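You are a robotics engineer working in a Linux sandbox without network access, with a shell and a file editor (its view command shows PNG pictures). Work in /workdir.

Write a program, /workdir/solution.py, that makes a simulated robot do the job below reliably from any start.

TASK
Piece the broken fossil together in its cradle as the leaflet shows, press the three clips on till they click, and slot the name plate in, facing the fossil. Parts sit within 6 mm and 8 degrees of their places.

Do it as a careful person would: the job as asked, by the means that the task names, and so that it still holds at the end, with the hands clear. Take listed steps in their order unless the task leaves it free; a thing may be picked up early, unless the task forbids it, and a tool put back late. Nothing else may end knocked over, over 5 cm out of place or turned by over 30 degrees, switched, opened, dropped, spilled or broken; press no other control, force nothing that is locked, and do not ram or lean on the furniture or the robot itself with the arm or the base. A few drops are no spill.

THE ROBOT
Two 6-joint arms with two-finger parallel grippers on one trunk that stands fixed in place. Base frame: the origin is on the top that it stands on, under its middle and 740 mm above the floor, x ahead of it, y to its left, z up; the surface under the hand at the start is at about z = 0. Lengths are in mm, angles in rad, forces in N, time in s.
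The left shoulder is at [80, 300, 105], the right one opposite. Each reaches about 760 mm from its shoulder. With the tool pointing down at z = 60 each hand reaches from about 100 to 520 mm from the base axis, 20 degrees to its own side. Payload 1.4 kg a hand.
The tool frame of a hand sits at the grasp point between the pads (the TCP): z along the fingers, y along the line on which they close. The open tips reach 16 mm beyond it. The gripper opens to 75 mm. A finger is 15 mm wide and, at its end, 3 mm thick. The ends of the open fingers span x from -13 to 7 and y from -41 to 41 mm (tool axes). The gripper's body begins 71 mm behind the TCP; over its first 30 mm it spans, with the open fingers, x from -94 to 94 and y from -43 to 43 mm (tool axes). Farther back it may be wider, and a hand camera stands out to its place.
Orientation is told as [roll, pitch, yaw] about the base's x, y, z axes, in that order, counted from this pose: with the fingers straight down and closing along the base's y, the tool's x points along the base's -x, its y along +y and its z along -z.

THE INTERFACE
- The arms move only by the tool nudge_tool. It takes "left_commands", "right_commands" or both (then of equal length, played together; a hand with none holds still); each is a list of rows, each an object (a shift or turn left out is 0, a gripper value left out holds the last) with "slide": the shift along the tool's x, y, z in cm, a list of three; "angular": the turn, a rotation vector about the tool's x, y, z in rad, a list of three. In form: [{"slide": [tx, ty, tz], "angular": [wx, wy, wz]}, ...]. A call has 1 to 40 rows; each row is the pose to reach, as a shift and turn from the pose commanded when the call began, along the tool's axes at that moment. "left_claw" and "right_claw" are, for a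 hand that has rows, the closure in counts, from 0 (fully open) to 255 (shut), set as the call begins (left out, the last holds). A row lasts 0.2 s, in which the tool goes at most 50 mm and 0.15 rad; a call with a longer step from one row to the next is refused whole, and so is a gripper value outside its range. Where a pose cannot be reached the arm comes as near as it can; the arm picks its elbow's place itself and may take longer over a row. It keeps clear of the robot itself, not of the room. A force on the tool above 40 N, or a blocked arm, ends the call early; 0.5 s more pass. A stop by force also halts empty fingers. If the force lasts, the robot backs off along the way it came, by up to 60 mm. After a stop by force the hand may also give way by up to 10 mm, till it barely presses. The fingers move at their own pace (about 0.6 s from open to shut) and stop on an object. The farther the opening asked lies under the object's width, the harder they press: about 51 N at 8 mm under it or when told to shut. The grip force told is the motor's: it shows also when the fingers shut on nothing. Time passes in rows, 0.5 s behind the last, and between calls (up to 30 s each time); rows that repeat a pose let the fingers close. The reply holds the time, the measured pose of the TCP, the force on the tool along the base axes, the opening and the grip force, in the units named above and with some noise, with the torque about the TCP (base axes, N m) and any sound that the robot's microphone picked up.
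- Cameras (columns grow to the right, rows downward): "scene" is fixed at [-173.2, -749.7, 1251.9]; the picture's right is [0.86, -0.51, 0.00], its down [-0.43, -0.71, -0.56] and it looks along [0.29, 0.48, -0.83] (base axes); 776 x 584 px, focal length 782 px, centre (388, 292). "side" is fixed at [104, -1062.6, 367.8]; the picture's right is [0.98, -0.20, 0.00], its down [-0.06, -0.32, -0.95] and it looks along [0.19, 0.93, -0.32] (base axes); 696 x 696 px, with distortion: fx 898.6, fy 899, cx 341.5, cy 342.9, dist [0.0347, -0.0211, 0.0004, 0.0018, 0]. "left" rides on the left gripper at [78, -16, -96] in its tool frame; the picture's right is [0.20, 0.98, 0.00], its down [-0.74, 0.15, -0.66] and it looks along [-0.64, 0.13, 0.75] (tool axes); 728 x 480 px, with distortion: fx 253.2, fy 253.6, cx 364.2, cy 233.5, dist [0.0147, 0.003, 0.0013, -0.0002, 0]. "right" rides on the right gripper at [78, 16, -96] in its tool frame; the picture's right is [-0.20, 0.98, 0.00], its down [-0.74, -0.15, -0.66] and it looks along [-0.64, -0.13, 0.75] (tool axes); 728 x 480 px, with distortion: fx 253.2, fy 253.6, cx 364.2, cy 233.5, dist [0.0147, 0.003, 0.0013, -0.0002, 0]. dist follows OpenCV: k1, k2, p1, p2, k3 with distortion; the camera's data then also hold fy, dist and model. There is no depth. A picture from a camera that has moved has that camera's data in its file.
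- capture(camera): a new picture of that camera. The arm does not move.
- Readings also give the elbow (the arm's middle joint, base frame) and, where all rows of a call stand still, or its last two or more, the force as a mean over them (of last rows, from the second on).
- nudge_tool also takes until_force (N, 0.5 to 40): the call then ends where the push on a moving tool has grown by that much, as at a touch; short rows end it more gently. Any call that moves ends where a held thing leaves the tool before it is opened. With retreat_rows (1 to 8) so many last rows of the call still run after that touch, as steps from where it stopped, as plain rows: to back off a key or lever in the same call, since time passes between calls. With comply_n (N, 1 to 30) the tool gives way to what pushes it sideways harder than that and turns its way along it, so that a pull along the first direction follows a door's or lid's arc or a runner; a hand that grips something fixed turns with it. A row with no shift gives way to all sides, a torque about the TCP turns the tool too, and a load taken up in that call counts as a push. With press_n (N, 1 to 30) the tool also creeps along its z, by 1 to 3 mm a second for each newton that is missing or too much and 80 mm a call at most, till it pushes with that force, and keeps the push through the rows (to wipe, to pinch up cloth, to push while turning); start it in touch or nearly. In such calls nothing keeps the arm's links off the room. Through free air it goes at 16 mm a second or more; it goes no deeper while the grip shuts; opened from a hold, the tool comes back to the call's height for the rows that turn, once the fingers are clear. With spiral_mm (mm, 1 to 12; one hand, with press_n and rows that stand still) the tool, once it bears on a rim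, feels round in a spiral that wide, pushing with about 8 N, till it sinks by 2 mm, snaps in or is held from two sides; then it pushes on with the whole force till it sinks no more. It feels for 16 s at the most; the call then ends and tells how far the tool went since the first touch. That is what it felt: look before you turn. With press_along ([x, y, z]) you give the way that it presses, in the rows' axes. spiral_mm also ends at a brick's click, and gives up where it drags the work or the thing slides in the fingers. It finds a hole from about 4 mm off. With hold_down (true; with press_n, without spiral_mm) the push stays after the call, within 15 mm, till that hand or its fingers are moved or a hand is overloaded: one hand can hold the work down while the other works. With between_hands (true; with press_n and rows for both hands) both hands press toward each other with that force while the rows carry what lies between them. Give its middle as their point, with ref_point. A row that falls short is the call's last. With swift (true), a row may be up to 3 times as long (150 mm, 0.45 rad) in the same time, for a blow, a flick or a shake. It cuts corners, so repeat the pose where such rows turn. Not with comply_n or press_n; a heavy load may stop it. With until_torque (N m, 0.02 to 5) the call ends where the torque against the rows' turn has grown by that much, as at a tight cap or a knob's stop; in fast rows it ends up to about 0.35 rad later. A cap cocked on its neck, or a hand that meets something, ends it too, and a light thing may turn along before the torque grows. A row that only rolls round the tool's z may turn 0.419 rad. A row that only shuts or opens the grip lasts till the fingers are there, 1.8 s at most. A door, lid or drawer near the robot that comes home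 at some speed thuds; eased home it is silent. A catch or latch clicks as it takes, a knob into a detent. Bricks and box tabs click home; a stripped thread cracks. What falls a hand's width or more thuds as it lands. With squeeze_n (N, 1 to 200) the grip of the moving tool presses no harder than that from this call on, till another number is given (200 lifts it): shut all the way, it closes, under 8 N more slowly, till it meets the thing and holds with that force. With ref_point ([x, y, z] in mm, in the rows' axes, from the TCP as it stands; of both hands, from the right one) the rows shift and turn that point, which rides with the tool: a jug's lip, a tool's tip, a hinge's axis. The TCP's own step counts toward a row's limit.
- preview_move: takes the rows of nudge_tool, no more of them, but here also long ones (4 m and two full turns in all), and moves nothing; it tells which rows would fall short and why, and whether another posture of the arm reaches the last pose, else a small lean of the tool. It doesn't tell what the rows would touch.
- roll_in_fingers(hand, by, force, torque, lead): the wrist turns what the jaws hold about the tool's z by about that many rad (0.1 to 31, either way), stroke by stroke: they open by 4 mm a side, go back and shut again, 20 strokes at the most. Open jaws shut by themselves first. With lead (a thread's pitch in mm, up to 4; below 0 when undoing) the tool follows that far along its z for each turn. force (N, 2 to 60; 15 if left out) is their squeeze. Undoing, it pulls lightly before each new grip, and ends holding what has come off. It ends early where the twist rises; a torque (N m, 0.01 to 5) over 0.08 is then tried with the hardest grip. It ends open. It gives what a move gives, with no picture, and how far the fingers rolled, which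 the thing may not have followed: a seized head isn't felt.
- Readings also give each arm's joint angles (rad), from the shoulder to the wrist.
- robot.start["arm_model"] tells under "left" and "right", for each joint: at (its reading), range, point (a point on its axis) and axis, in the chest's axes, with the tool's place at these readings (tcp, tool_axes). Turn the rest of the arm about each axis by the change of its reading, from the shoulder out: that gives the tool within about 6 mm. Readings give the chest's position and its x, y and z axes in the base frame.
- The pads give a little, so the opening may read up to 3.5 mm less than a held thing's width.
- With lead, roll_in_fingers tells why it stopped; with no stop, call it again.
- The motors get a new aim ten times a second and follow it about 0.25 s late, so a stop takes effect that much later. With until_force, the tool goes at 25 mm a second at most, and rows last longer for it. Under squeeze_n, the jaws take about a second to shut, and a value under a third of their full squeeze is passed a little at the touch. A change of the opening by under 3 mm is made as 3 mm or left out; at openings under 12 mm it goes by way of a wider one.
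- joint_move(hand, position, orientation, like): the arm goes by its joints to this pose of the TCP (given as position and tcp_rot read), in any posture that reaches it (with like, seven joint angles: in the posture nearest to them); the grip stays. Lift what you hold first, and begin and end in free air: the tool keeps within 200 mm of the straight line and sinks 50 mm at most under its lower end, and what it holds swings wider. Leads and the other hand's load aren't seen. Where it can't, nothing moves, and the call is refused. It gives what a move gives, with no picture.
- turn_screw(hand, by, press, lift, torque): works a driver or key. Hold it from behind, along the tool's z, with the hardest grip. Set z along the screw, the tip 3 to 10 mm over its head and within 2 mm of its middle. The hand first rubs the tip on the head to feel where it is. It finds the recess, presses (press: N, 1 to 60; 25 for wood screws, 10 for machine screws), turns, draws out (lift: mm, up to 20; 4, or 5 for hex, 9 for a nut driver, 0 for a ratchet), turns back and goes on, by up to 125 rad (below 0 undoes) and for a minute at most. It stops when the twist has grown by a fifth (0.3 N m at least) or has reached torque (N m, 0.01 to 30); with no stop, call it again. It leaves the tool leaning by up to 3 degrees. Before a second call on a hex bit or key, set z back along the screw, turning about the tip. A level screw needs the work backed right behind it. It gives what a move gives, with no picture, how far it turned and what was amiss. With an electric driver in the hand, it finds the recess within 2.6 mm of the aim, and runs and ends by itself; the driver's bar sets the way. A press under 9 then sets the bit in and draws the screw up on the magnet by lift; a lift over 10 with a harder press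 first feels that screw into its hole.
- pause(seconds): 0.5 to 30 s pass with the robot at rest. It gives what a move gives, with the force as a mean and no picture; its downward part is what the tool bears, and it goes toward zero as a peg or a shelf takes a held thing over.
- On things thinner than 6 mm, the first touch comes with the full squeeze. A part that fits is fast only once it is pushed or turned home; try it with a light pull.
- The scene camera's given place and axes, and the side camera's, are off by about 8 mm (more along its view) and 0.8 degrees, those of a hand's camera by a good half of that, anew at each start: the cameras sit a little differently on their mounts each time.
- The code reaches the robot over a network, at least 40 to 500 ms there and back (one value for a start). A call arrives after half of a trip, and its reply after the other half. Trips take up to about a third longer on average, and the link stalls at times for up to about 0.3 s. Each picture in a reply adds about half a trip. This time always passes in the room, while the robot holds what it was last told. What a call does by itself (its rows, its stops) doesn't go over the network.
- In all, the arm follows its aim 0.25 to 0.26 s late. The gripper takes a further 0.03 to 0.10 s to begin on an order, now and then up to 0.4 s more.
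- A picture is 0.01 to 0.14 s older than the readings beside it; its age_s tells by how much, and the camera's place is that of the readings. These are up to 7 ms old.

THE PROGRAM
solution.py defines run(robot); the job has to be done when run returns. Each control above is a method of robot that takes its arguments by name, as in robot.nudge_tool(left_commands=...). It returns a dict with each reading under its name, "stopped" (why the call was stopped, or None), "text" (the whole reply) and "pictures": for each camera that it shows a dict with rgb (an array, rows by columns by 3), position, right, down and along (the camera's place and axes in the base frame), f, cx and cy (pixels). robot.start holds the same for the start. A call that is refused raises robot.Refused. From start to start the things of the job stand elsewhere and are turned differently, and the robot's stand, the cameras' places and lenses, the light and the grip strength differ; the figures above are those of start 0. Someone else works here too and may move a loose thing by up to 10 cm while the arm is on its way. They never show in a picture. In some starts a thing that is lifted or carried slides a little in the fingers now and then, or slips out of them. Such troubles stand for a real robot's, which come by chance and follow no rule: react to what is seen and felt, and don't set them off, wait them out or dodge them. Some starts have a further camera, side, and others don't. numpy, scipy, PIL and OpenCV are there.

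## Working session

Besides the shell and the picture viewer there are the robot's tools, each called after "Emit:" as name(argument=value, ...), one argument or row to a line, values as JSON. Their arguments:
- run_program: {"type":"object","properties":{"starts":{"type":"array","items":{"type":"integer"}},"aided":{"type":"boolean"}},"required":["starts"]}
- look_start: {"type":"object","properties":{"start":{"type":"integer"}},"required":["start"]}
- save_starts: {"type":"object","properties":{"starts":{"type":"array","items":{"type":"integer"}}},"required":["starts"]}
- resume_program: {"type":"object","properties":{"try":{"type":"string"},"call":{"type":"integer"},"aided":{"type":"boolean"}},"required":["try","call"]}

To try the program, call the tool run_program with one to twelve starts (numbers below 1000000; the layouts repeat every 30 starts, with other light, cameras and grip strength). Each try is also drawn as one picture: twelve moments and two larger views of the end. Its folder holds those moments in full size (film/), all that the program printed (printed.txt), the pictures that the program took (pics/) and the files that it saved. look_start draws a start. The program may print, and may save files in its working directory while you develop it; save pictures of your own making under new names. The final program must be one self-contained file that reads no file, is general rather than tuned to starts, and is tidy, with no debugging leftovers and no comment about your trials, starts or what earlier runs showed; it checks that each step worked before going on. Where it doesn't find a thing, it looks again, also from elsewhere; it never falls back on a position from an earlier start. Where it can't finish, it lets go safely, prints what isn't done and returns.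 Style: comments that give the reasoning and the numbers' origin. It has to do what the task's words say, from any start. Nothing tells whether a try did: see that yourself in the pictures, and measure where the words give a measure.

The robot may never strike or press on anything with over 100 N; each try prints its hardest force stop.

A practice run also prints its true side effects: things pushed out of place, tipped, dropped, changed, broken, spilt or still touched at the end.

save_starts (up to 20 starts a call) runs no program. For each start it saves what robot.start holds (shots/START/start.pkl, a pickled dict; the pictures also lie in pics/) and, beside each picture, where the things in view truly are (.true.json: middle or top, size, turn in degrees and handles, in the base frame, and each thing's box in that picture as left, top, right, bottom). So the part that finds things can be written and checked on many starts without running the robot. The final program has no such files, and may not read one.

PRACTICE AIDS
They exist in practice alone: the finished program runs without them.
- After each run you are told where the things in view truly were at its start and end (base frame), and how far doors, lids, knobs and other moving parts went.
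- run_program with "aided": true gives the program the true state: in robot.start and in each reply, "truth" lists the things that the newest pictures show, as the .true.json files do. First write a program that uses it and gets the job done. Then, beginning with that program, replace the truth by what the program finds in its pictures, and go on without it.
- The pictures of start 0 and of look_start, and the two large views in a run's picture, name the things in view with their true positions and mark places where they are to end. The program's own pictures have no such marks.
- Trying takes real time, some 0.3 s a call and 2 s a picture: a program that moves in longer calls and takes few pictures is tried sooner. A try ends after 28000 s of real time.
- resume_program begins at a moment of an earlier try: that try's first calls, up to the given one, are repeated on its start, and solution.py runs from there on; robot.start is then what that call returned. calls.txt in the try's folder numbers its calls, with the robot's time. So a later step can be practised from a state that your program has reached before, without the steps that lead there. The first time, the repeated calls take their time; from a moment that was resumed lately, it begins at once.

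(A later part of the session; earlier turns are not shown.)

```bash
cd /workdir && cat src/e_*.py
```

```text
def ramp(v, low, high):
    return np.clip((v - low) / (high - low), 0, 1)


PATTERN_STEP, PATTERN_YAWS = 1.3, np.radians(np.arange(0, 360, 10))


def top_patterns():
    """The pieces' tops as seen from above at each yaw: masks, and patterns of length 1 and mean 0."""
    x, y = np.meshgrid(*[np.arange(-62, 63) / 3 * PATTERN_STEP] * 2)
    masks, patterns = [], []
    for k, yaw in itertools.product(range(9), PATTERN_YAWS):
        u, v = x * math.cos(yaw) + y * math.sin(yaw), y * math.cos(yaw) - x * math.sin(yaw)
        w = half_width(u + PIECE_X[k])
        f = abs(v / w)
        bowed = u + PIECE_X[k] - 0.5 * w * f * f
        arc = np.array(SEPTA)[np.searchsorted(np.add(SEPTA[1:], SEPTA[:-1]) / 2, bowed)]
        white = (abs(bowed - arc) < 0.06 * w) | (f > BORDER) | (f > CENTRE_LINES[1]) & (f < CENTRE_LINES[0])
        on = (f < 1) & (u - v * CUTS[k] > -PIECE_LENGTH[k] / 2) & (u - v * CUTS[k + 1] < PIECE_LENGTH[k] / 2)
        pattern = cv2.GaussianBlur(np.where(f > BEVEL, 0.45, np.where(white, 1, 0.62)), (0, 0), 2.2)[2::3, 2::3]
        on = on[2::3, 2::3]
        masks.append(on.ravel())
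        patterns.append(unit((on * (pattern - pattern[on].mean())).ravel()))
    return np.array(masks, np.float32).T, np.array(patterns, np.float32).T


PATTERN_MASKS, PATTERNS = top_patterns()
SEEN, ABSENT = 0.45, 0.28  # a fit's quality: a thing in view gives 0.5 to 0.9, a bare background under 0.25
TABLE_X, TABLE_Y = (70, 560), (-680, 680)  # where the hands can reach things
CLIP_RESTS = (np.eye(3), ry(np.pi / 2))  # on its legs, on its side
ASLANT = [turn(0.4 * rz(a)[:, 0]) for a in np.arange(6) * np.pi / 3]  # a piece that leans on a board's edge
Sighting = collections.namedtuple("Sighting", "score part middle T S fit view")


class Scene:
    """The things of the job, and how pictures find and follow them."""

    def __init__(self, start):
        kalman = self.kalman = Filter()
        self.arms = [Arm(name, start, kalman) for name in SIDES]
        self.fingers = Thing(kalman, "fingers", "fingers", None)
        self.cradle = Thing(kalman, "cradle", "cradle", CRADLE)
        self.boards = [Thing(kalman, "board", "board", BOARD) for _ in range(2)]
        self.stand = Thing(kalman, "stand", "stand", STAND)
        self.pieces = [Thing(kalman, f"piece {9 - k} from the wide end", "piece", PIECES[k]) for k in range(9)]
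        self.clips = [Thing(kalman, f"clip {k + 1}", "clip", CLIP) for k in range(3)]
        self.plate = Thing(kalman, "name plate", "plate", PLATE)
        self.parts = self.pieces + self.clips + [self.plate]
        self.tints = {arm: [] for arm in self.arms}
        self.update(start)

    def found(self):
        return [t for t in [self.cradle, *self.boards, self.stand, *self.parts]
                if t.T is not None and not (isinstance(t.parent, Thing) and t.parent.T is None)]

    def loose(self, kind):
        """The parts of a kind that are neither home nor in a hand, found or not."""
        return [t for t in self.parts if t.kind == kind and not t.done and not isinstance(t.parent, Arm)]

    def held(self, arm):
        return next((t for t in self.parts if t.parent is arm), None)

    def update(self, reply):
        self.readings = {arm: arm.reading(reply) for arm in self.arms}
        self.recall(self.readings)

    def recall(self, readings):
        for arm in self.arms:
            arm.take(*readings[arm])

    def replay(self, views):
        """Goes through views with the arms as they stood in each."""
        for view in views:
            self.recall(view.readings)
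            yield view
        self.recall(self.readings)

    def floor(self, points):
        """The height of the table, a board, the cradle or a rim under each of the points."""
        flat = np.atleast_2d(points) * [1, 1, 0]
        height = np.zeros(len(flat))
        for thing, top in [(self.cradle, DECK)] + [(board, BOARD_FLOOR) for board in self.boards]:
            if thing.T is not None:
                beyond = (abs(apply(inv(thing.T), flat)) - thing.shape.high)[:, :2].max(1)
                height[beyond < 0] = top + 3
                height[beyond < -5] = top
        return height

    def resting(self, part, T, yaw, sideways):
        """Sets a pose down on what lies under it. Gives the pose and its covariance: on level ground only
        yaw and sideways shift are in doubt, on a rim or the cradle also tilt and height."""
        corners = apply(T, part.shape.corners)
        lowest = corners[:, 2].min()
        feet = corners[corners[:, 2] < lowest + 12]
        heights = self.floor(np.vstack([feet + (x, y, 0) for x in (-3, 3) for y in (-3, 3)]))
        level = np.ptp(heights) == 0 and heights[0] < DECK and abs(T[2, :3]).max() > 0.999
        S = spread((0.004, 0.004, yaw), (sideways, sideways, 0.25)) if level else spread(max(yaw, 0.1), max(sideways, 4))
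        turned = adjoint(pose(T[:3, :3].T))
        return shift(0, 0, (heights.min() + np.median(heights)) / 2 - lowest) @ T, turned @ S @ turned.T

    # Following things whose poses are roughly known

    def in_camera(self, view, thing):
        """A thing's expected pose in the camera's frame, its covariance, and its change with the state."""
        (C, by_camera), (T, by_thing) = view.arm.camera(), thing.placed()
        T = inv(C) @ T
        J = by_thing - adjoint(inv(T)) @ by_camera
        # A thing may look a pixel too large or too small, and so too near or too far. A held one looks
        # the same in each picture, so its errors do not average out.
        ray = inv(T)[:3, 3] - thing.shape.centre
        pixels = 3 if thing.parent is view.arm and thing is not self.fingers else 1
        ray = np.r_[0, 0, 0, ray] * pixels * np.linalg.norm(ray) / (view.focal[0] * thing.shape.radius)
        return T, J @ self.kalman.P @ J.T + spread(0.001, 0.12) + np.outer(ray, ray), J

    def hands(self, view):
        C = inv(view.arm.camera()[0])
        return [(hand_shape(round(arm.opening), arm.side), C @ arm.where()) for arm in self.arms]

    def around(self, view, but):
        """Everything but one thing, placed in the camera's frame."""
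        C = inv(view.arm.camera()[0])
        placed = [(t.shape, C @ t.where()) for t in self.found() if t is not but]
        return placed if but is self.fingers else placed + self.hands(view)

    def fit(self, view, thing, moved=0):
        T, S, _ = self.in_camera(view, thing)
        return Fit(view, thing.shape, T, S + moved, self.around(view, thing))

    def accept(self, view, thing, fit):
        """The Kalman update. The fit has already weighed the picture against the expectation."""
        for _ in range(3):
            T, S, J = self.in_camera(view, thing)
            gain = np.linalg.solve(S, J @ self.kalman.P).T
            x = change(T, fit.T)
            self.kalman.correct(gain @ x)
            if np.linalg.norm(x[:3]) < 0.02 and np.linalg.norm(x[3:]) < 8:
                break
        P = self.kalman.P - gain @ (S - np.linalg.inv(np.linalg.inv(S) + fit.H)) @ gain.T
        self.kalman.P = (P + P.T) / 2

    def follow(self, view, thing, moved=None):
        """Measures a thing in a view. True if it is there, False if it should show but does not, else None.
        `moved` is the covariance of a push or slip; it is believed only if the picture then fits clearly better."""
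        fit = self.fit(view, thing)
        span = thing.shape.radius * view.focal[0] / np.linalg.norm(apply(fit.T, thing.shape.centre))
        if fit.length < min(max(80, 2 * span), 400):
            return None
        if moved is not None:
            other = self.fit(view, thing, moved)
            if other.quality > max(SEEN, fit.quality + 0.07) and other.length > 0.7 * fit.length:
                thing.loosen(moved)
                fit = other
        if fit.quality < SEEN:
            return False if fit.quality < ABSENT else None
        self.accept(view, thing, fit)
        return True

    def see_fingers(self, view):
        """The fingers' outline tells how the camera sits on its mount."""
        self.fingers.shape = finger_shape(view.arm.opening)
        self.fingers.put(np.eye(4), spread(0.003, 0.2), view.arm)
        self.follow(view, self.fingers)
        self.fingers.lose()

    def calibrate(self, views, thing):
        """Follows a thing through the views, the nearest first, so that each fit helps the next."""
        distances = {view: np.linalg.norm(thing.middle() - view.arm.camera()[0][:3, 3]) for view in self.replay(views)}
        for view in self.replay(sorted((v for v in views if distances[v] < 260 + thing.shape.radius), key=distances.get)):
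            self.follow(view, thing)

    # Finding things

    def bare(self, view, known):
        """The pixels that show neither the hands nor the known things."""
        C = inv(view.arm.camera()[0])
        return ~(view.paint(self.hands(view), 8) | view.paint([(t.shape, C @ t.where()) for t in known], 3))

    def hues(self, view):
        """Pictures of log(red / green) and log(green / blue), less the table's own, which takes out the cast."""
        return -np.diff(np.log(view.image + 4)) - np.median(self.tints[view.arm], 0).astype(np.float32)

    def note_tint(self, view):
        """Nothing large in view is less yellow than the table."""
        hues = -np.diff(np.log(view.image[:200:4, ::4] + 4))[self.bare(view, [])[:200:4, ::4]]
        self.tints[view.arm].append(np.median(hues[hues.sum(1) <= np.percentile(hues.sum(1), 35)], 0))

    def from_above(self, view, picture, z, xs, ys):
        return view.flatten(picture.astype(np.float32), inv(view.arm.camera()[0]) @ shift(0, 0, z), xs, ys)

    def find_large(self, views, thing, z, features, template, yaws):
        """Slides a top view of the cradle or a board over the pictures, and fits the best matches."""
        step, matches, tries = 6, [], []
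        xs, ys = np.arange(-130, 760, step), np.arange(-800, 800, step)
        x, y = np.meshgrid(*[np.arange(-32, 33) * step] * 2)
        templates = [template(x * math.cos(a) + y * math.sin(a), y * math.cos(a) - x * math.sin(a)).astype(np.float32)
                     for a in yaws]
        thing.T = None
        others = [t for t in self.found() if t.parent is None and t not in self.parts]
        for view in self.replay(views):
            eye = view.arm.camera()[0][:3, 3]
            near = ys[abs(ys - eye[1]) < 480]
            seen = self.from_above(view, features(self.hues(view)) * self.bare(view, others)[..., None], z, xs, near)
            seen[(xs < TABLE_X[0]) | (xs > TABLE_X[1]) | (np.hypot(xs - eye[0], near[:, None] - eye[1]) > 380)] = 0
            if (seen[..., 0] > 0.5).sum() > 50:
                scores = np.array([cv2.matchTemplate(seen, t, cv2.TM_CCORR) for t in templates])
                k, row, column = np.unravel_index(scores.argmax(), scores.shape)
                matches.append((scores.max(), view, pose(rz(yaws[k]), (xs[column + 32], near[row + 32], 0))))
        guesses = {view: T for _, view, T in sorted(matches, key=lambda m: -m[0])[:3]
                   if all(np.linalg.norm(T[:3, 3] - other.T[:3, 3]) > 130 for other in others)}
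        S = spread((0.001, 0.001, 0.06), (12, 12, 0.2))
        for view in self.replay(guesses):
            # The cradle's colours lie nearly the same when it is turned end for end about its trough.
            for T in [guesses[view]] + [guesses[view] @ pose(rz(np.pi), (0, 2 * TROUGH_Y, 0))] * (thing is self.cradle):
                thing.put(T, S)
                tries.append((self.fit(view, thing), view, T))
        thing.lose()
        tries = [t for t in tries if t[0].quality > SEEN and t[0].length > 600]
        if tries:
            fit, view, T = max(tries, key=lambda t: t[0].quality * t[0].length ** 0.15)
            thing.put(T, S)
            for _ in self.replay([view]):
                self.accept(view, thing, fit)
            self.calibrate([v for v in views if v is not view], thing)

    def find_cradle(self, views):
        def features(hues):
            felt = ramp(hues[..., 0], 0.5, 0.7) * ramp(hues[..., 1], 0.3, 0.15)
            return 2 * np.dstack([ramp(hues.sum(2), 0.45, 0.65) * (1 - felt), felt]) - [1, 0.3]

        def template(x, y):
            body = (abs(x) < 157) & (abs(y) < 65)
            trough = (abs(x) < TROUGH_END) & (abs(y - TROUGH_Y) < half_width(x))
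            felt = trough & (x < min([TROUGH_END] + [p.T[0, 3] - 16 for p in self.pieces if p.done]))
            return np.dstack([1.5 * (body & ~trough) - 0.5 * ((abs(x) < 177) & (abs(y) < 85)), 3.0 * felt - 0.5 * body])

        self.find_large(views, self.cradle, DECK, features, template, np.radians(np.arange(0, 360, 7.5)))

    def find_board(self, views, board):
        def features(hues):
            return np.dstack([2 * ramp(hues.sum(2), 0.06, 0.14) * ramp(hues[..., 0], 0.6, 0.5) - 1] * 2)

        def template(x, y):
            beyond = np.maximum(abs(x) - BOARD_HALF[0], abs(y) - BOARD_HALF[1])
            return np.dstack([1.5 * (beyond < 0) - 0.5 * (beyond < 25)] * 2)

        self.find_large(views, board, BOARD_FLOOR, features, template, np.radians(np.arange(0, 180, 6)))

    def find_plate(self, views):
        """The stand sits in a corner of one board, with the print toward the board's middle."""
        tries, S = [], spread((0.04, 0.005, 0.02), (1, 1, 0.5))
        for view in self.replay(views):
            for board, half_turn in itertools.product([b for b in self.boards if b.T is not None], (0, np.pi)):
                place = pose(rz(half_turn)) @ shift(*STAND_AT)
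                self.plate.put(place, S, board)
                eye = apply(inv(self.plate.where()), view.arm.camera()[0][:3, 3])
                if eye[1] < -25 and np.linalg.norm(eye) < 380:
                    tries.append((self.fit(view, self.plate), board, place))
        self.plate.lose()
        tries = [t for t in tries if t[0].quality > SEEN + 0.05 and t[0].length > 130]
        if tries:
            _, board, place = max(tries, key=lambda t: t[0].quality * t[0].length ** 0.3)
            self.stand.put(place, spread(0.002, 0.2), board)
            self.plate.put(place, S, board)
            self.calibrate(views, self.plate)

    def colour_map(self, view, kind, known):
        """From 1 where a pixel has the colour of that kind of part to -1 where it has not; 0 where it is hidden."""
        hues = self.hues(view)
        if kind == "clip":  # yellower than wood; glare may be anything
            match = np.maximum(ramp(hues[..., 1] - hues[..., 0], 0.14, 0.28), 0.5 * ramp(view.image[..., 1], 215, 235))
            match = cv2.morphologyEx(match, cv2.MORPH_CLOSE, np.ones((5, 5)))
        else:  # darker than the ground about it, once the white lines are rubbed out
            light = view.image.max(2)
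            small = cv2.resize(light, None, fx=0.125, fy=0.125, interpolation=cv2.INTER_AREA)
            ground = cv2.blur(cv2.morphologyEx(small, cv2.MORPH_CLOSE, np.ones((15, 15))), (5, 5))
            dark = cv2.erode(light, np.ones((5, 5))) / (1 + cv2.resize(ground, light.shape[::-1]))
            match = ramp(dark, 0.68, 0.52) * ramp(hues[..., 0], 0.35, 0.2)
        return (2 * match - 1) * self.bare(view, known)

    def blobs(self, view, colours):
        """The places where a colour map is densest, at half the height of a part on what lies there."""
        eye, z = view.arm.camera()[0][:3, 3], 20.0
        xs = np.arange(*TABLE_X, 2.0)
        ys = np.arange(max(TABLE_Y[0], eye[1] - 330), min(TABLE_Y[1], eye[1] + 330), 2.0)
        density = cv2.GaussianBlur(np.maximum(self.from_above(view, colours, z, xs, ys), 0), (0, 0), 5.5)
        rows, columns = np.nonzero((density == cv2.dilate(density, np.ones((19, 19)))) & (density > 0.3))
        rays = [r for r in np.c_[xs[columns], ys[rows], np.full(len(rows), z)] - eye if np.linalg.norm(r) < -1.8 * r[2]]
        return [eye + r * (self.floor(eye + r)[0] + 11 - eye[2]) / r[2] for r in rays]

    def try_pose(self, view, part, T, S):
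        """Fits a part at a guessed pose, and leaves what is known of it as it was."""
        C, J = view.arm.camera()
        T = inv(C) @ T
        J = adjoint(inv(T)) @ J
        return Fit(view, part.shape, T, S + J @ self.kalman.P @ J.T, self.around(view, part))

    def read_top(self, view, place, tilt):
        """Which piece's top shows near a place? Gives (likeness, piece, pose) for each."""
        C, plane = view.arm.camera()[0], pose(tilt, place) @ shift(0, 0, 9)
        steps = np.arange(-32, 33) * PATTERN_STEP
        grey = cv2.GaussianBlur(view.image.mean(2), (0, 0), 0.6 * view.focal[0] / np.linalg.norm(place - C[:3, 3]))
        top = np.sqrt(view.flatten(grey, inv(C) @ plane, steps, steps))
        patches = np.lib.stride_tricks.sliding_window_view(top - top.mean(), (41, 41)).reshape(625, -1)
        variance = (patches * patches) @ PATTERN_MASKS - (patches @ PATTERN_MASKS) ** 2 / PATTERN_MASKS.sum(0)
        likeness = ((patches @ PATTERNS) / np.sqrt(np.maximum(variance, 1))).reshape(25, 25, 9, -1)
        guesses = []
        for k, piece in enumerate(self.pieces):
            row, column, yaw = np.unravel_index(likeness[:, :, k].argmax(), likeness[:, :, k].shape)
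            T = plane @ pose(rz(PATTERN_YAWS[yaw]), (steps[column + 20], steps[row + 20], -20))
            guesses.append((likeness[:, :, k].max(), piece, T))
        return guesses

    def match_silhouette(self, view, colours, place, part, rest):
        """The pose in a way of resting whose silhouette covers a colour map best: (score, part, pose)."""
        eye, step, best = view.arm.camera()[0][:3, 3], 1.5, []
        seen = self.from_above(view, colours, place[2], *(place[k] + np.arange(-72, 73) * step for k in (0, 1)))
        for yaw in np.radians(np.arange(0, 360, 8)):
            R = rz(yaw) @ rest
            T = pose(R, place - np.r_[(R @ part.shape.centre)[:2], 11 + (part.shape.corners @ R[2]).min()])
            silhouette = np.zeros((85, 85), np.uint8)
            for hull in part.shape.hulls:
                rays = apply(T, hull) - eye
                flat = (eye + rays * (place[2] - eye[2]) / rays[:, 2:] - place)[:, :2] / step + 42
                cv2.fillConvexPoly(silhouette, cv2.convexHull((flat * 8).astype(np.int32)), 1, shift=3)
            template = (1.4 * silhouette - 0.4 * cv2.dilate(silhouette, np.ones((7, 7), np.uint8))).astype(np.float32)
            _, score, _, (column, row) = cv2.minMaxLoc(cv2.matchTemplate(seen, template, cv2.TM_CCORR))
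            best.append((score / abs(template).sum(), part, shift((column - 30) * step, (row - 30) * step, 0) @ T))
        return max(best, key=lambda g: g[0])

    def sightings(self, view, kind, known, thorough=False, near=None):
        """The loose parts of a kind that a view may show besides the known things."""
        colours, seen, loose = self.colour_map(view, kind, known), [], self.loose(kind)
        for place in self.blobs(view, colours):
            if near is not None and np.linalg.norm(place - near) > loose[0].shape.radius:
                continue
            if kind == "clip":
                guesses = [self.match_silhouette(view, colours, place, loose[0], rest) for rest in CLIP_RESTS]
            else:
                guesses = [g for tilt in [np.eye(3)] + ASLANT * thorough for g in self.read_top(view, place, tilt)
                           if g[1] in loose]
                guesses = sorted(guesses, key=lambda g: -g[0])[:8 if thorough else 4]
                guesses = [g for g in guesses if g[0] > guesses[0][0] - 0.17]
            for likeness, part, T in guesses:
                if likeness > 0.28:
                    T, S = self.resting(part, T, 0.08, 2.5)
                    fit = self.try_pose(view, part, T, S)
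                    if fit.quality > SEEN and fit.length > 110:
                        middle = apply(view.arm.camera()[0] @ fit.T, part.shape.centre)
                        seen.append(Sighting(likeness + 2 * fit.quality - 1.2, part, middle, T, S, fit, view))
        return seen

    def search(self, views, kind, thorough=False):
        """Looks for the parts of a kind that are not found. All sightings of a spot vote on which part is there."""
        loose, spots = self.loose(kind), []
        missing = [t for t in loose if t.T is None]
        if not missing:
            return
        known = [t for t in self.found() if t not in [self.cradle, *self.boards]]
        for view in self.replay(views):
            for new in self.sightings(view, kind, known, thorough):
                spot = next((s for s in spots if np.linalg.norm(s[0].middle - new.middle) < 20), None)
                spots.append([new]) if spot is None else spot.append(new)
        votes = np.zeros((len(spots), len(loose)))
        for (i, spot), (j, part) in itertools.product(enumerate(spots), enumerate(loose)):
            votes[i, j] = np.linalg.norm([max(s.score, 0) for s in spot if s.part.shape is part.shape])
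        # A spot that looks clearly more like a piece known elsewhere is left alone.
        votes *= (votes > 0.25) & (votes > 0.7 * votes.max(1, initial=0)[:, None]) & [t in missing for t in loose]
        for i, j in sorted(zip(*linear_sum_assignment(-votes)), key=lambda pair: -votes[pair]):
            part = loose[j]
            if votes[i, j] > 0:
                best = max((s for s in spots[i] if s.part.shape is part.shape), key=lambda s: s.score)
                if all(clearance(part.shape, best.T, t.shape, t.where(), 1) > -4 for t in loose if t.T is not None):
                    part.put(best.T, best.S)
                    for view in self.replay([best.view]):
                        self.accept(view, part, best.fit)
                    self.calibrate([v for v in views if v is not best.view], part)

    def confirm(self, view, part):
        """Does a close view show this very part where it is expected? No other guess may fit better."""
        fit = self.fit(view, part, spread(0.02, 1))
        if fit.quality < SEEN:
            return False
        if part.kind != "plate":
            others = [t for t in self.found() if t not in [part, self.cradle, *self.boards]]
            T, part.T = part.T, None
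            rivals = self.sightings(view, part.kind, others, near=apply(view.arm.camera()[0] @ fit.T, part.shape.centre))
            part.T = T
            if any(rival.fit.quality > fit.quality + 0.05 for rival in rivals):
                return False
        part.loosen(spread(0.02, 1))
        self.accept(view, part, fit)
        return True
```

```bash
cd /workdir && cat src/f_*.py src/g_*.py
```

```text
# ------------------------------------------------------------------------------------- planning

# G is the tool's pose in the part's frame; only with a `final` grip can the part go into its place.
Grip = collections.namedtuple("Grip", "G width cost final number")
Hold = collections.namedtuple("Hold", "arm grip cost opening")
Step = collections.namedtuple("Step", "cost hold kind T taker")  # kind is "home", "down" or "pass", to the pose T
TIP, TIP_HALF = 16.0, 6.3  # how far the fingers reach beyond the TCP, and their ends' half width
MARGIN = 0.03  # kept from the joints' limits, for corrections
PLAYS = (18, 10)  # how much wider than a part the fingers open to take it: in the open, and in a tight place
# How far the tool may lean from a grip where the reach is short. The closing pads turn a loose part
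# that far, and a piece drops flat in the trough; clips and plate must go in straight.
LEAN_TAKING, LEAN_PLACING = 0.12, {"piece": 0.08, "clip": 0.02, "plate": 0.02}


def grip_family(tips, down, across, width, tilts, cost, final):
    """The fingers reach along `down` till their lowest corner is level with `tips`, and close along
    `across`: both ways round, and tilted about the line on which they close."""
    down, family = np.array(down, float), []
    for flip, tilt in itertools.product((1, -1), sorted({s * t for t in tilts for s in (1, -1)})):
        y = flip * np.array(across, float)
        R = np.c_[np.cross(y, down), y, down] @ ry(tilt)
        G = pose(R, tips - down * TIP_HALF * abs(math.sin(tilt)) - TIP * R[:, 2])
        family.append(Grip(G, width, cost + 3 * tilt ** 2, final, None))
    return family


@functools.lru_cache(None)
def grips(shape):
    family = []
    if shape is CLIP:
        # It goes on held across its bar, with the tips clear of the fossil. One that lies on its side
        # is taken by a leg or by the bar's other two faces.
        for y in (0, -14, 14):
            family += grip_family((0, y, 24.2), -UP, (1, 0, 0), 10.1, (0, 0.25, 0.5), abs(y) / 10, True)
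        for x, y in itertools.product((1, -1), (1, -1)):
            family += grip_family((3.3 * x, 19 * y, 27.8), (x, 0, 0), UP, 8.0, (0, 0.3, 0.6), 0, False)
            for z in (6, 12):
                family += grip_family((3.3 * x, STUD_Y * y, z), (x, 0, 0), (0, 1, 0), 10.4, (0, 0.3), 0.5, False)
    elif shape is PLATE:
        for x in (0, -20, 20):
            family += grip_family((x, 0, 27), -UP, (0, 1, 0), 3.8, (0, 0.25, 0.5, 0.75, 1), abs(x) / 40, True)
    else:
        # A piece is held where its two sides face each other, with the tips 3 mm above the trough's rim.
        # One whose sides are hemmed in is first taken out by its broken ends.
        k = PIECES.index(shape)
        x = half_width(PIECE_X[k]) * (abs(CUTS[k]) - abs(CUTS[k + 1])) / 2
        family += grip_family((x, 0, 7.5), -UP, (0, 1, 0), 2 * half_width(PIECE_X[k] + x), (0, 0.15, 0.3, 0.45, 0.6), 0, True)
        across = unit(np.array([2, -CUTS[k] - CUTS[k + 1], 0]))
        width = PIECE_LENGTH[k] * across[0] + 8 * abs(CUTS[k] - CUTS[k + 1])
        family += grip_family((0, 0, 7.5), -UP, across, width, (0, 0.3), 3, False)
    return [g._replace(number=n) for n, g in enumerate(family)
            if clearance(hand_shape(round(g.width + 8), 1), g.G, shape, np.eye(4), 2) > 1]


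def raised(arm, T, height, lean, pivot=None):
    """The joints for a tool pose moved up by a height, and how far the tool then leans outward about the
    pivot (or its tips); None if out of reach. The reach shrinks with height, so from 8 mm on it may lean more."""
    pivot = apply(T, [0, 0, TIP]) if pivot is None else pivot
    axis = unit(np.cross(pivot - arm_foot(arm.side), UP))
    for angle in np.arange(0, lean + 0.008 * max(0, height - 8) + 1e-6, 0.02):
        a = arm.solve(pose(turn(angle * axis), pivot + height * UP) @ shift(*-pivot) @ T, MARGIN)
        if a is not None:
            return a, angle
    return None


class Planner:
    """Which arm can take what and how, and by which way it gets there."""

    def __init__(self, scene):
        self.scene = scene
        self.failures = collections.Counter()

    def shun(self, part, hold):
        """A hold that did not work out costs more from now on, so that another is tried."""
        self.failures[part, hold.arm, hold.grip.number] += 1

    def standing(self, but=None):
        return [t for t in self.scene.found() if t is not but and not isinstance(t.parent, Arm)]

    def carrying_height(self):
        """Hands and loads travel 16 mm above the tallest thing, which at first is the plate in its stand."""
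        return 16 + max([55] + [apply(t.where(), t.shape.corners)[:, 2].max() for t in self.standing()])

    def lowest(self, arm, T):
        """The lowest point of a hand and its load at a tool pose."""
        part = self.scene.held(arm)
        low = apply(T, hand_shape(round(arm.opening), arm.side).corners)[:, 2].min()
        return low if part is None else min(low, apply(T @ part.T, part.shape.corners)[:, 2].min())

    def far_edge(self, point):
        """The leaflet stands behind all things, so it is at least this far off at a point of the work."""
        under = [t for t in [self.scene.cradle, *self.scene.boards]
                 if t.T is not None and (abs(apply(inv(t.T), point))[:2] < t.shape.high[:2] + 20).all()]
        return 30 + max([point[0] + 20] + [apply(t.T, t.shape.corners)[:, 0].max() for t in under])

    def room(self, arm, a, far):
        """How far a posture keeps from what no picture measures. The leaflet leans back at 54 degrees from
        behind the work (x = far), a wall may stand 150 mm beside the outermost thing, and the scene
        camera's pole rises between the arms. The robot itself keeps a hand 92 mm from its arm's foot."""
        read, points, _ = linkage(arm.side, a)
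        corners = hand_shape(40, arm.side).corners
        edge = max([455] + [(apply(t.where(), t.shape.corners)[:, 1] * arm.side).max() + 150 for t in self.standing()])
        x, y, z = np.vstack([apply(arm.tool_at(a), corners), points[2:5]]).T
        radius = np.r_[np.zeros(len(corners)), 45, 60, 60]
        hand = apply(read, corners)
        foot = np.clip(hand, points[0] * [1, 1, 0], points[0])
        return min((0.81 * (max(far, 425) - x) + 0.59 * z - radius).min(), (edge - y * arm.side - radius).min(),
                   (np.hypot(x - 15, y) - 70 - radius).min(), np.linalg.norm(hand - foot, axis=1).min() - 92,
                   hand[:, 0].min() - 25)

    def route(self, arm, goal, far):
        """The postures to pass on the way to the goal: none if that is safe, else some with the hand drawn in."""
        other = next(a for a in self.scene.arms if a is not arm)
        height, load = self.carrying_height() - 8, self.scene.held(other)
        obstacles = [(hand_shape(round(other.opening), other.side), other.where())]
        obstacles += [(load.shape, load.where())] if load else []

        def free(a):
            T = arm.tool_at(a)
            return min(self.lowest(arm, T) - height, self.room(arm, a, far),
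                       *(clearance(hand_shape(round(arm.opening), arm.side), T, *o, 20) - 12 for o in obstacles))

        def drawn_in(a, radius):
            tucked = joint_angles(arm.side, pose(DOWN, arm_foot(arm.side) + (radius, 0, 45)))
            return np.r_[a[0], tucked[1:5], a[5]]

        start, middle = arm.command, (arm.command + goal) / 2
        routes = [[goal]] + [route for r in (260, 170) for route in (
            [drawn_in(middle, r), goal], [drawn_in(goal, r), goal], [drawn_in(start, r), goal],
            [drawn_in(start, r), drawn_in(goal, r), goal])]
        enough, tried = min(0, free(start) - 2, free(goal) - 2), []
        for route in routes:
            tried.append(min(free(a + (b - a) * s) for a, b in zip([start] + route, route) for s in np.arange(1, 11) / 10))
            if tried[-1] >= enough:
                break
        return routes[np.argmax(tried)]

    def viewpoints(self, place, arms):
        """Postures from which a camera looks down steeply on a place, the best first."""
        options = []
        for arm, yaw, pitch, back in itertools.product(arms, (0, 0.7, -0.7, 1.4, -1.4), (0, 0.3), (35, -15)):
            x, y, _ = place - arm_foot(arm.side)
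            T = pose(rz(math.atan2(y, x) + yaw) @ ry(pitch) @ DOWN, place) @ shift(-back, 0, 0)
            T = shift(*-(130 * T[:3, 2] / -T[2, 2])) @ T
            posture = raised(arm, T, 0, 0.5, place)
            if posture and self.room(arm, posture[0], self.far_edge(place)) > 0:
                if self.lowest(arm, arm.tool_at(posture[0])) > self.carrying_height():
                    options.append((0.2 * abs(yaw) + pitch + 2 * posture[1] + 0.3 * (back < 0), arm, posture[0]))
        return [option[1:] for option in sorted(options, key=lambda o: o[0])]

    def gaps(self, shape, T, but):
        """The gaps of a placed shape, up to 8 mm: to table, boards and cradle, and to the loose things."""
        gaps = [apply(T, shape.corners)[:, 2].min(), 8]
        for thing in self.standing(but):
            loose = thing in self.scene.parts and not thing.done
            gaps[loose] = min(gaps[loose], clearance(shape, T, thing.shape, thing.where(), 8))
        return gaps

    def effort(self, arm, T, grip, lean):
        """A quick test of the joints alone: the cost of holding a part at T, infinite if it cannot be."""
        tool = T @ grip.G
        high = tool[2, 2] < -0.5 and raised(arm, tool, 8, lean)
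        if not high or not raised(arm, tool, 0, lean):
            return np.inf
        return grip.cost + 25 * high[1] + 6 * max(0, 0.2 - spare_travel(high[0]))

    def hold(self, arm, part, T, grip, lean, plays):
        """The same with all obstacles, for the fingers opened by one of the plays. Gives a Hold or None."""
        cost = self.effort(arm, T, grip, lean) + 2 * self.failures[part, arm, grip.number]
        postures = [raised(arm, T @ grip.G, height, lean) for height in (0, 14, 30, 55)] if cost < np.inf else [None]
        if not all(postures) or min(self.room(arm, a, self.far_edge(T[:3, 3])) for a, _ in postures) < 0:
            return None
        options = []
        for k, play in enumerate(plays):
            opening = min(grip.width + play, 75)
            shape = hand_shape(round(opening), arm.side)
            fixed, loose = np.min([self.gaps(shape, arm.tool_at(a), part) for a, _ in postures[:3]], 0)
            if fixed > (-2.5 if part.parent is arm else 0) and loose > 0.5:
                options.append(Hold(arm, grip, cost + 0.5 * k + 3 / loose, opening))
                if loose > 5:
                    break
        return min(options, key=lambda h: h.cost, default=None)

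    def holds(self, part, T, lean, plays, family):
        found = (self.hold(arm, part, T, grip, lean, plays) for arm in self.scene.arms for grip in family)
        return sorted(filter(None, found), key=lambda h: h.cost)

    def resting_places(self, part):
        """Places on level ground with room all round, each with a cost."""
        circle = rod(0, 0, part.shape.radius + 4, 0, 0, STEEL)[0][:12]
        others = [(t.shape, inv(t.where())) for t in self.standing(part) if t not in self.scene.boards]
        for x, y in itertools.product(range(130, 401, 22), range(-374, 375, 22)):
            ring = np.vstack([circle, circle / 2, [0, 0, 0]]) + (x, y, 0)
            heights = self.scene.floor(ring)
            if np.ptp(heights) == 0 and heights[0] in (0, BOARD_FLOOR):
                ring[:, 2] = heights + 6
                free = min(shape.distance(apply(T, ring), 30) for shape, T in others)
                if free > 8:
                    yield ring[-1] - 6 * UP, 15 / free + 0.3 * (heights[0] == 0)

    def by_table(self, part, starts, ends):
        """The best way to set a part down upright so that it can be taken again with one of the end holds."""
        def few(holds):
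            """The best hold for each arm and each way round."""
            return {(h.arm, *h.grip.G[:3, 1].round()): h for h in holds[::-1] if h.grip.G[2, 2] < -0.7}.values()

        def best(holds, T):
            return min(((h.cost + self.effort(h.arm, T, h.grip, 0), h) for h in holds), key=lambda o: o[0],
                       default=(np.inf, None))

        starts, ends, steps = few(starts), few(ends), []
        for (place, cost), yaw in itertools.product(self.resting_places(part), np.radians(range(0, 360, 20))):
            T = pose(rz(yaw), place)
            first, giver = best(starts, T)
            second, taker = best(ends if first < np.inf else [], T)
            if second < np.inf:
                way = np.linalg.norm(place - part.middle()) / 500
                steps.append(Step(2 + cost + way + first + second, giver, "down", T, taker))
        for step in sorted(steps, key=lambda s: s.cost)[:150]:
            if all(self.hold(h.arm, part, step.T, h.grip, 0, PLAYS[:1]) for h in (step.hold, step.taker)):
                return [step]
        return []

    def by_hand(self, part, starts, ends):
        """Ways to pass a part to the other hand: between the arms, with the hands coming from both sides."""
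        steps, height = [], self.carrying_height()
        for pair in sorted(itertools.product(starts, ends), key=lambda p: p[0].cost + p[1].cost):
            giver, taker = pair
            a, b = giver.grip.G[:3, 2], taker.grip.G[:3, 2]
            hands = [hand_shape(round(h.grip.width + PLAYS[0]), h.arm.side) for h in pair]
            if giver.arm is taker.arm or a @ b > 0.6 or clearance(hands[0], giver.grip.G, hands[1], taker.grip.G, 6) < 5:
                continue
            z, y = -unit(a + b), unit(b - a) * giver.arm.side
            level = pose(np.array([np.cross(y, z), y, z])) @ shift(*-part.shape.centre)
            for x, yaw, pitch, roll in itertools.product((250, 310), (0, -0.4, 0.4), (0, -0.4), (0, -0.3, 0.3)):
                T = pose(rz(yaw) @ ry(pitch) @ rx(roll), (x, 0, height + 55)) @ level
                postures = [(h.arm, h.arm.solve(T @ h.grip.G @ shift(0, 0, -back), 0.12)) for h in pair for back in (0, 50)]
                if all(q is not None for _, q in postures) and all(
                        self.room(arm, q, 0) > 0 and apply(arm.tool_at(q), hands[0].corners)[:, 2].min() > height
                        for arm, q in postures):
                    cramped = max(0, 0.35 - min(spare_travel(q) for _, q in postures))
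                    steps.append(Step(2 + giver.cost + taker.cost + 6 * cramped, giver, "pass", T, taker))
            if len(steps) > 30:
                break
        return steps

    def next_step(self, part, goals):
        """How to hold a part and where to bring it next, on its way to one of the goals. None if there is no way."""
        final, lean = [g for g in grips(part.shape) if g.final], LEAN_PLACING[part.kind]
        if isinstance(part.parent, Arm):
            starts = [Hold(part.parent, part.grip._replace(G=inv(part.T), cost=0), 0, None)]
        else:
            starts = self.holds(part, part.where(), LEAN_TAKING, PLAYS, grips(part.shape))
        steps = []
        for start, goal in itertools.product(starts, goals):
            end = start.grip.final and self.hold(start.arm, part, goal, start.grip, lean, (1,))
            if end:
                steps.append(Step(start.cost + end.cost, start, "home", goal, None))
        if starts and min((s.cost for s in steps), default=np.inf) > 5:
            ends = sorted((h for goal in goals for h in self.holds(part, goal, lean, (1,), final)), key=lambda h: h.cost)
            if part.kind != "plate":
                steps += self.by_table(part, starts, ends)
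            if part.kind != "piece" and not steps:
                anyhow = [Hold(arm, grip, grip.cost, None) for arm in self.scene.arms for grip in final]
                steps = self.by_hand(part, starts, ends) or self.by_hand(part, starts, anyhow)
        return min(steps, key=lambda s: s.cost, default=None)


# --------------------------------------------------------------------------------------- motion

STIFFNESS = np.array([80.0, 80, 80, 10, 10, 10])  # N m per rad: how hard each joint pulls toward its command
FRICTION = 0.01  # the most by which a free joint comes to rest off its command
# A fading shake (rad) frees the joints of their friction; with these signs the fingertips hardly move.
SHAKE = np.outer([0.014, -0.012, 0.01, -0.008, 0.006, -0.004, 0.002, 0, 0], [1, 1, -1, 1, -1, 1])
SQUEEZE = {"piece": 30, "clip": 200, "plate": 30}  # N; a clip is pressed on by the pads' friction


def pressing(arm, a, point, force):
    _, points, axes = linkage(arm.side, a)
    return a + (axes * np.cross(point - points, force)).sum(1) / 1000 / STIFFNESS


class Setback(Exception):
    """A step did not work out. The job takes stock and tries again."""


class Motion:
    """Moves the arms in joint space, so that the elbow and the wrist go the way that was planned."""

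    def __init__(self, robot, scene, planner):
        self.robot, self.scene, self.planner = robot, scene, planner
        self.parked, self.clicked = set(), False

    def send(self, arm, postures, **options):
        base = inv(linkage(arm.side, arm.command)[0])
        rows = [{"slide": (D[:3, 3] / 10).tolist(), "angular": turn_vector(D[:3, :3]).tolist()}
                for D in (base @ linkage(arm.side, a)[0] for a in postures)]
        reply = self.robot.nudge_tool(**{arm.name + "_commands": rows}, **options)
        self.scene.update(reply)
        self.clicked |= any(sound in reply["text"].partition("heard")[2] for sound in ("snap", "click"))
        trouble = reply["stopped"] or "out of reach" in reply["text"] and "the arm fell short"
        arm.command = arm.joints if trouble else postures[-1]
        part = self.scene.held(arm)
        # The pads give by up to 3.5 mm; fingers that have closed further hold nothing.
        if part is not None and arm.opening < max(part.grip.width - 7, 0.2):
            part.lose()
            raise Setback(f"the {part.name} slipped out")
        if trouble:
            raise Setback(trouble)

    def move(self, arm, postures, pace=40, shake=False, **options):
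        """Goes through the postures by at most `pace` mm a row, and a matching turn (the limits are 50 and 0.15)."""
        path = [arm.command]
        for b in postures:
            a = path[-1]
            fine = [linkage(arm.side, a + (b - a) * s)[0] for s in np.linspace(0, 1, 13)]
            steps = np.array([change(A, B) for A, B in zip(fine, fine[1:])])
            rate = max(np.linalg.norm(steps[:, 3:], axis=1).max(), 300 * np.linalg.norm(steps[:, :3], axis=1).max())
            path += list(np.linspace(a, b, 2 + int(12 * rate / pace))[1:])
        path = path[1:] + (list(path[-1] + SHAKE) if shake else path[-1:])
        self.parked.discard(arm)
        for first in range(0, len(path), 40):
            self.send(arm, path[first:first + 40], **options)

    def claw(self, arm, opening):
        return {arm.name + "_claw": round(255 * (1 - min(opening, 75) / 75))}

    def open(self, arm, opening):
        self.send(arm, [arm.command] * 3, **self.claw(arm, opening))

    def shut(self, arm, part):
        self.send(arm, [arm.command] * 7, squeeze_n=SQUEEZE[part.kind], **self.claw(arm, 0))

    def settle(self, arm, a, pace=12, **options):
        """An exact move in free air. As the joints then rest on their command, they tell where that truly is."""
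        self.move(arm, [a], pace, shake=True, **options)
        arm.command = a + 0.7 * np.clip(arm.joints - a, -2 * FRICTION, 2 * FRICTION)

    def press(self, arm, a, point, force, pace=6):
        """Goes to a posture and on by as much as makes the soft joints push on a point with a force (a vector)."""
        self.move(arm, [pressing(arm, a, point, force)], pace)

    def rise(self, arm):
        """Straight up to the carrying height."""
        T = arm.where()
        height = self.planner.carrying_height() + 2 - self.planner.lowest(arm, T)
        if height > 3:
            postures = [raised(arm, T, h, 0) or raised(arm, T, h, 0.4) for h in (min(12, height), min(30, height), height)]
            self.move(arm, [p[0] for p in postures if p], 15)

    def travel(self, arm, goal, far=0, opening=None):
        self.rise(arm)
        far = max(far, self.planner.far_edge(arm.where()[:3, 3]))
        self.move(arm, self.planner.route(arm, goal, far), **({} if opening is None else self.claw(arm, opening)))
        if abs(arm.command - arm.joints).max() > 3 * FRICTION:  # a stop has left the command elsewhere than thought
            arm.command = arm.joints

    def park(self, arm):
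        """Beside its own foot, out of the other arm's way."""
        if arm not in self.parked:
            self.travel(arm, joint_angles(arm.side, pose(DOWN, (200, 345 * arm.side, 150))))
            self.parked.add(arm)

    def go(self, arm, goal, far=0, opening=None):
        """Travels with the other arm parked."""
        self.park(next(a for a in self.scene.arms if a is not arm))
        self.travel(arm, goal, far, opening)

    def look(self, arm):
        return View(arm, self.robot.capture(camera=arm.name)["pictures"][arm.name], self.scene.readings)
```

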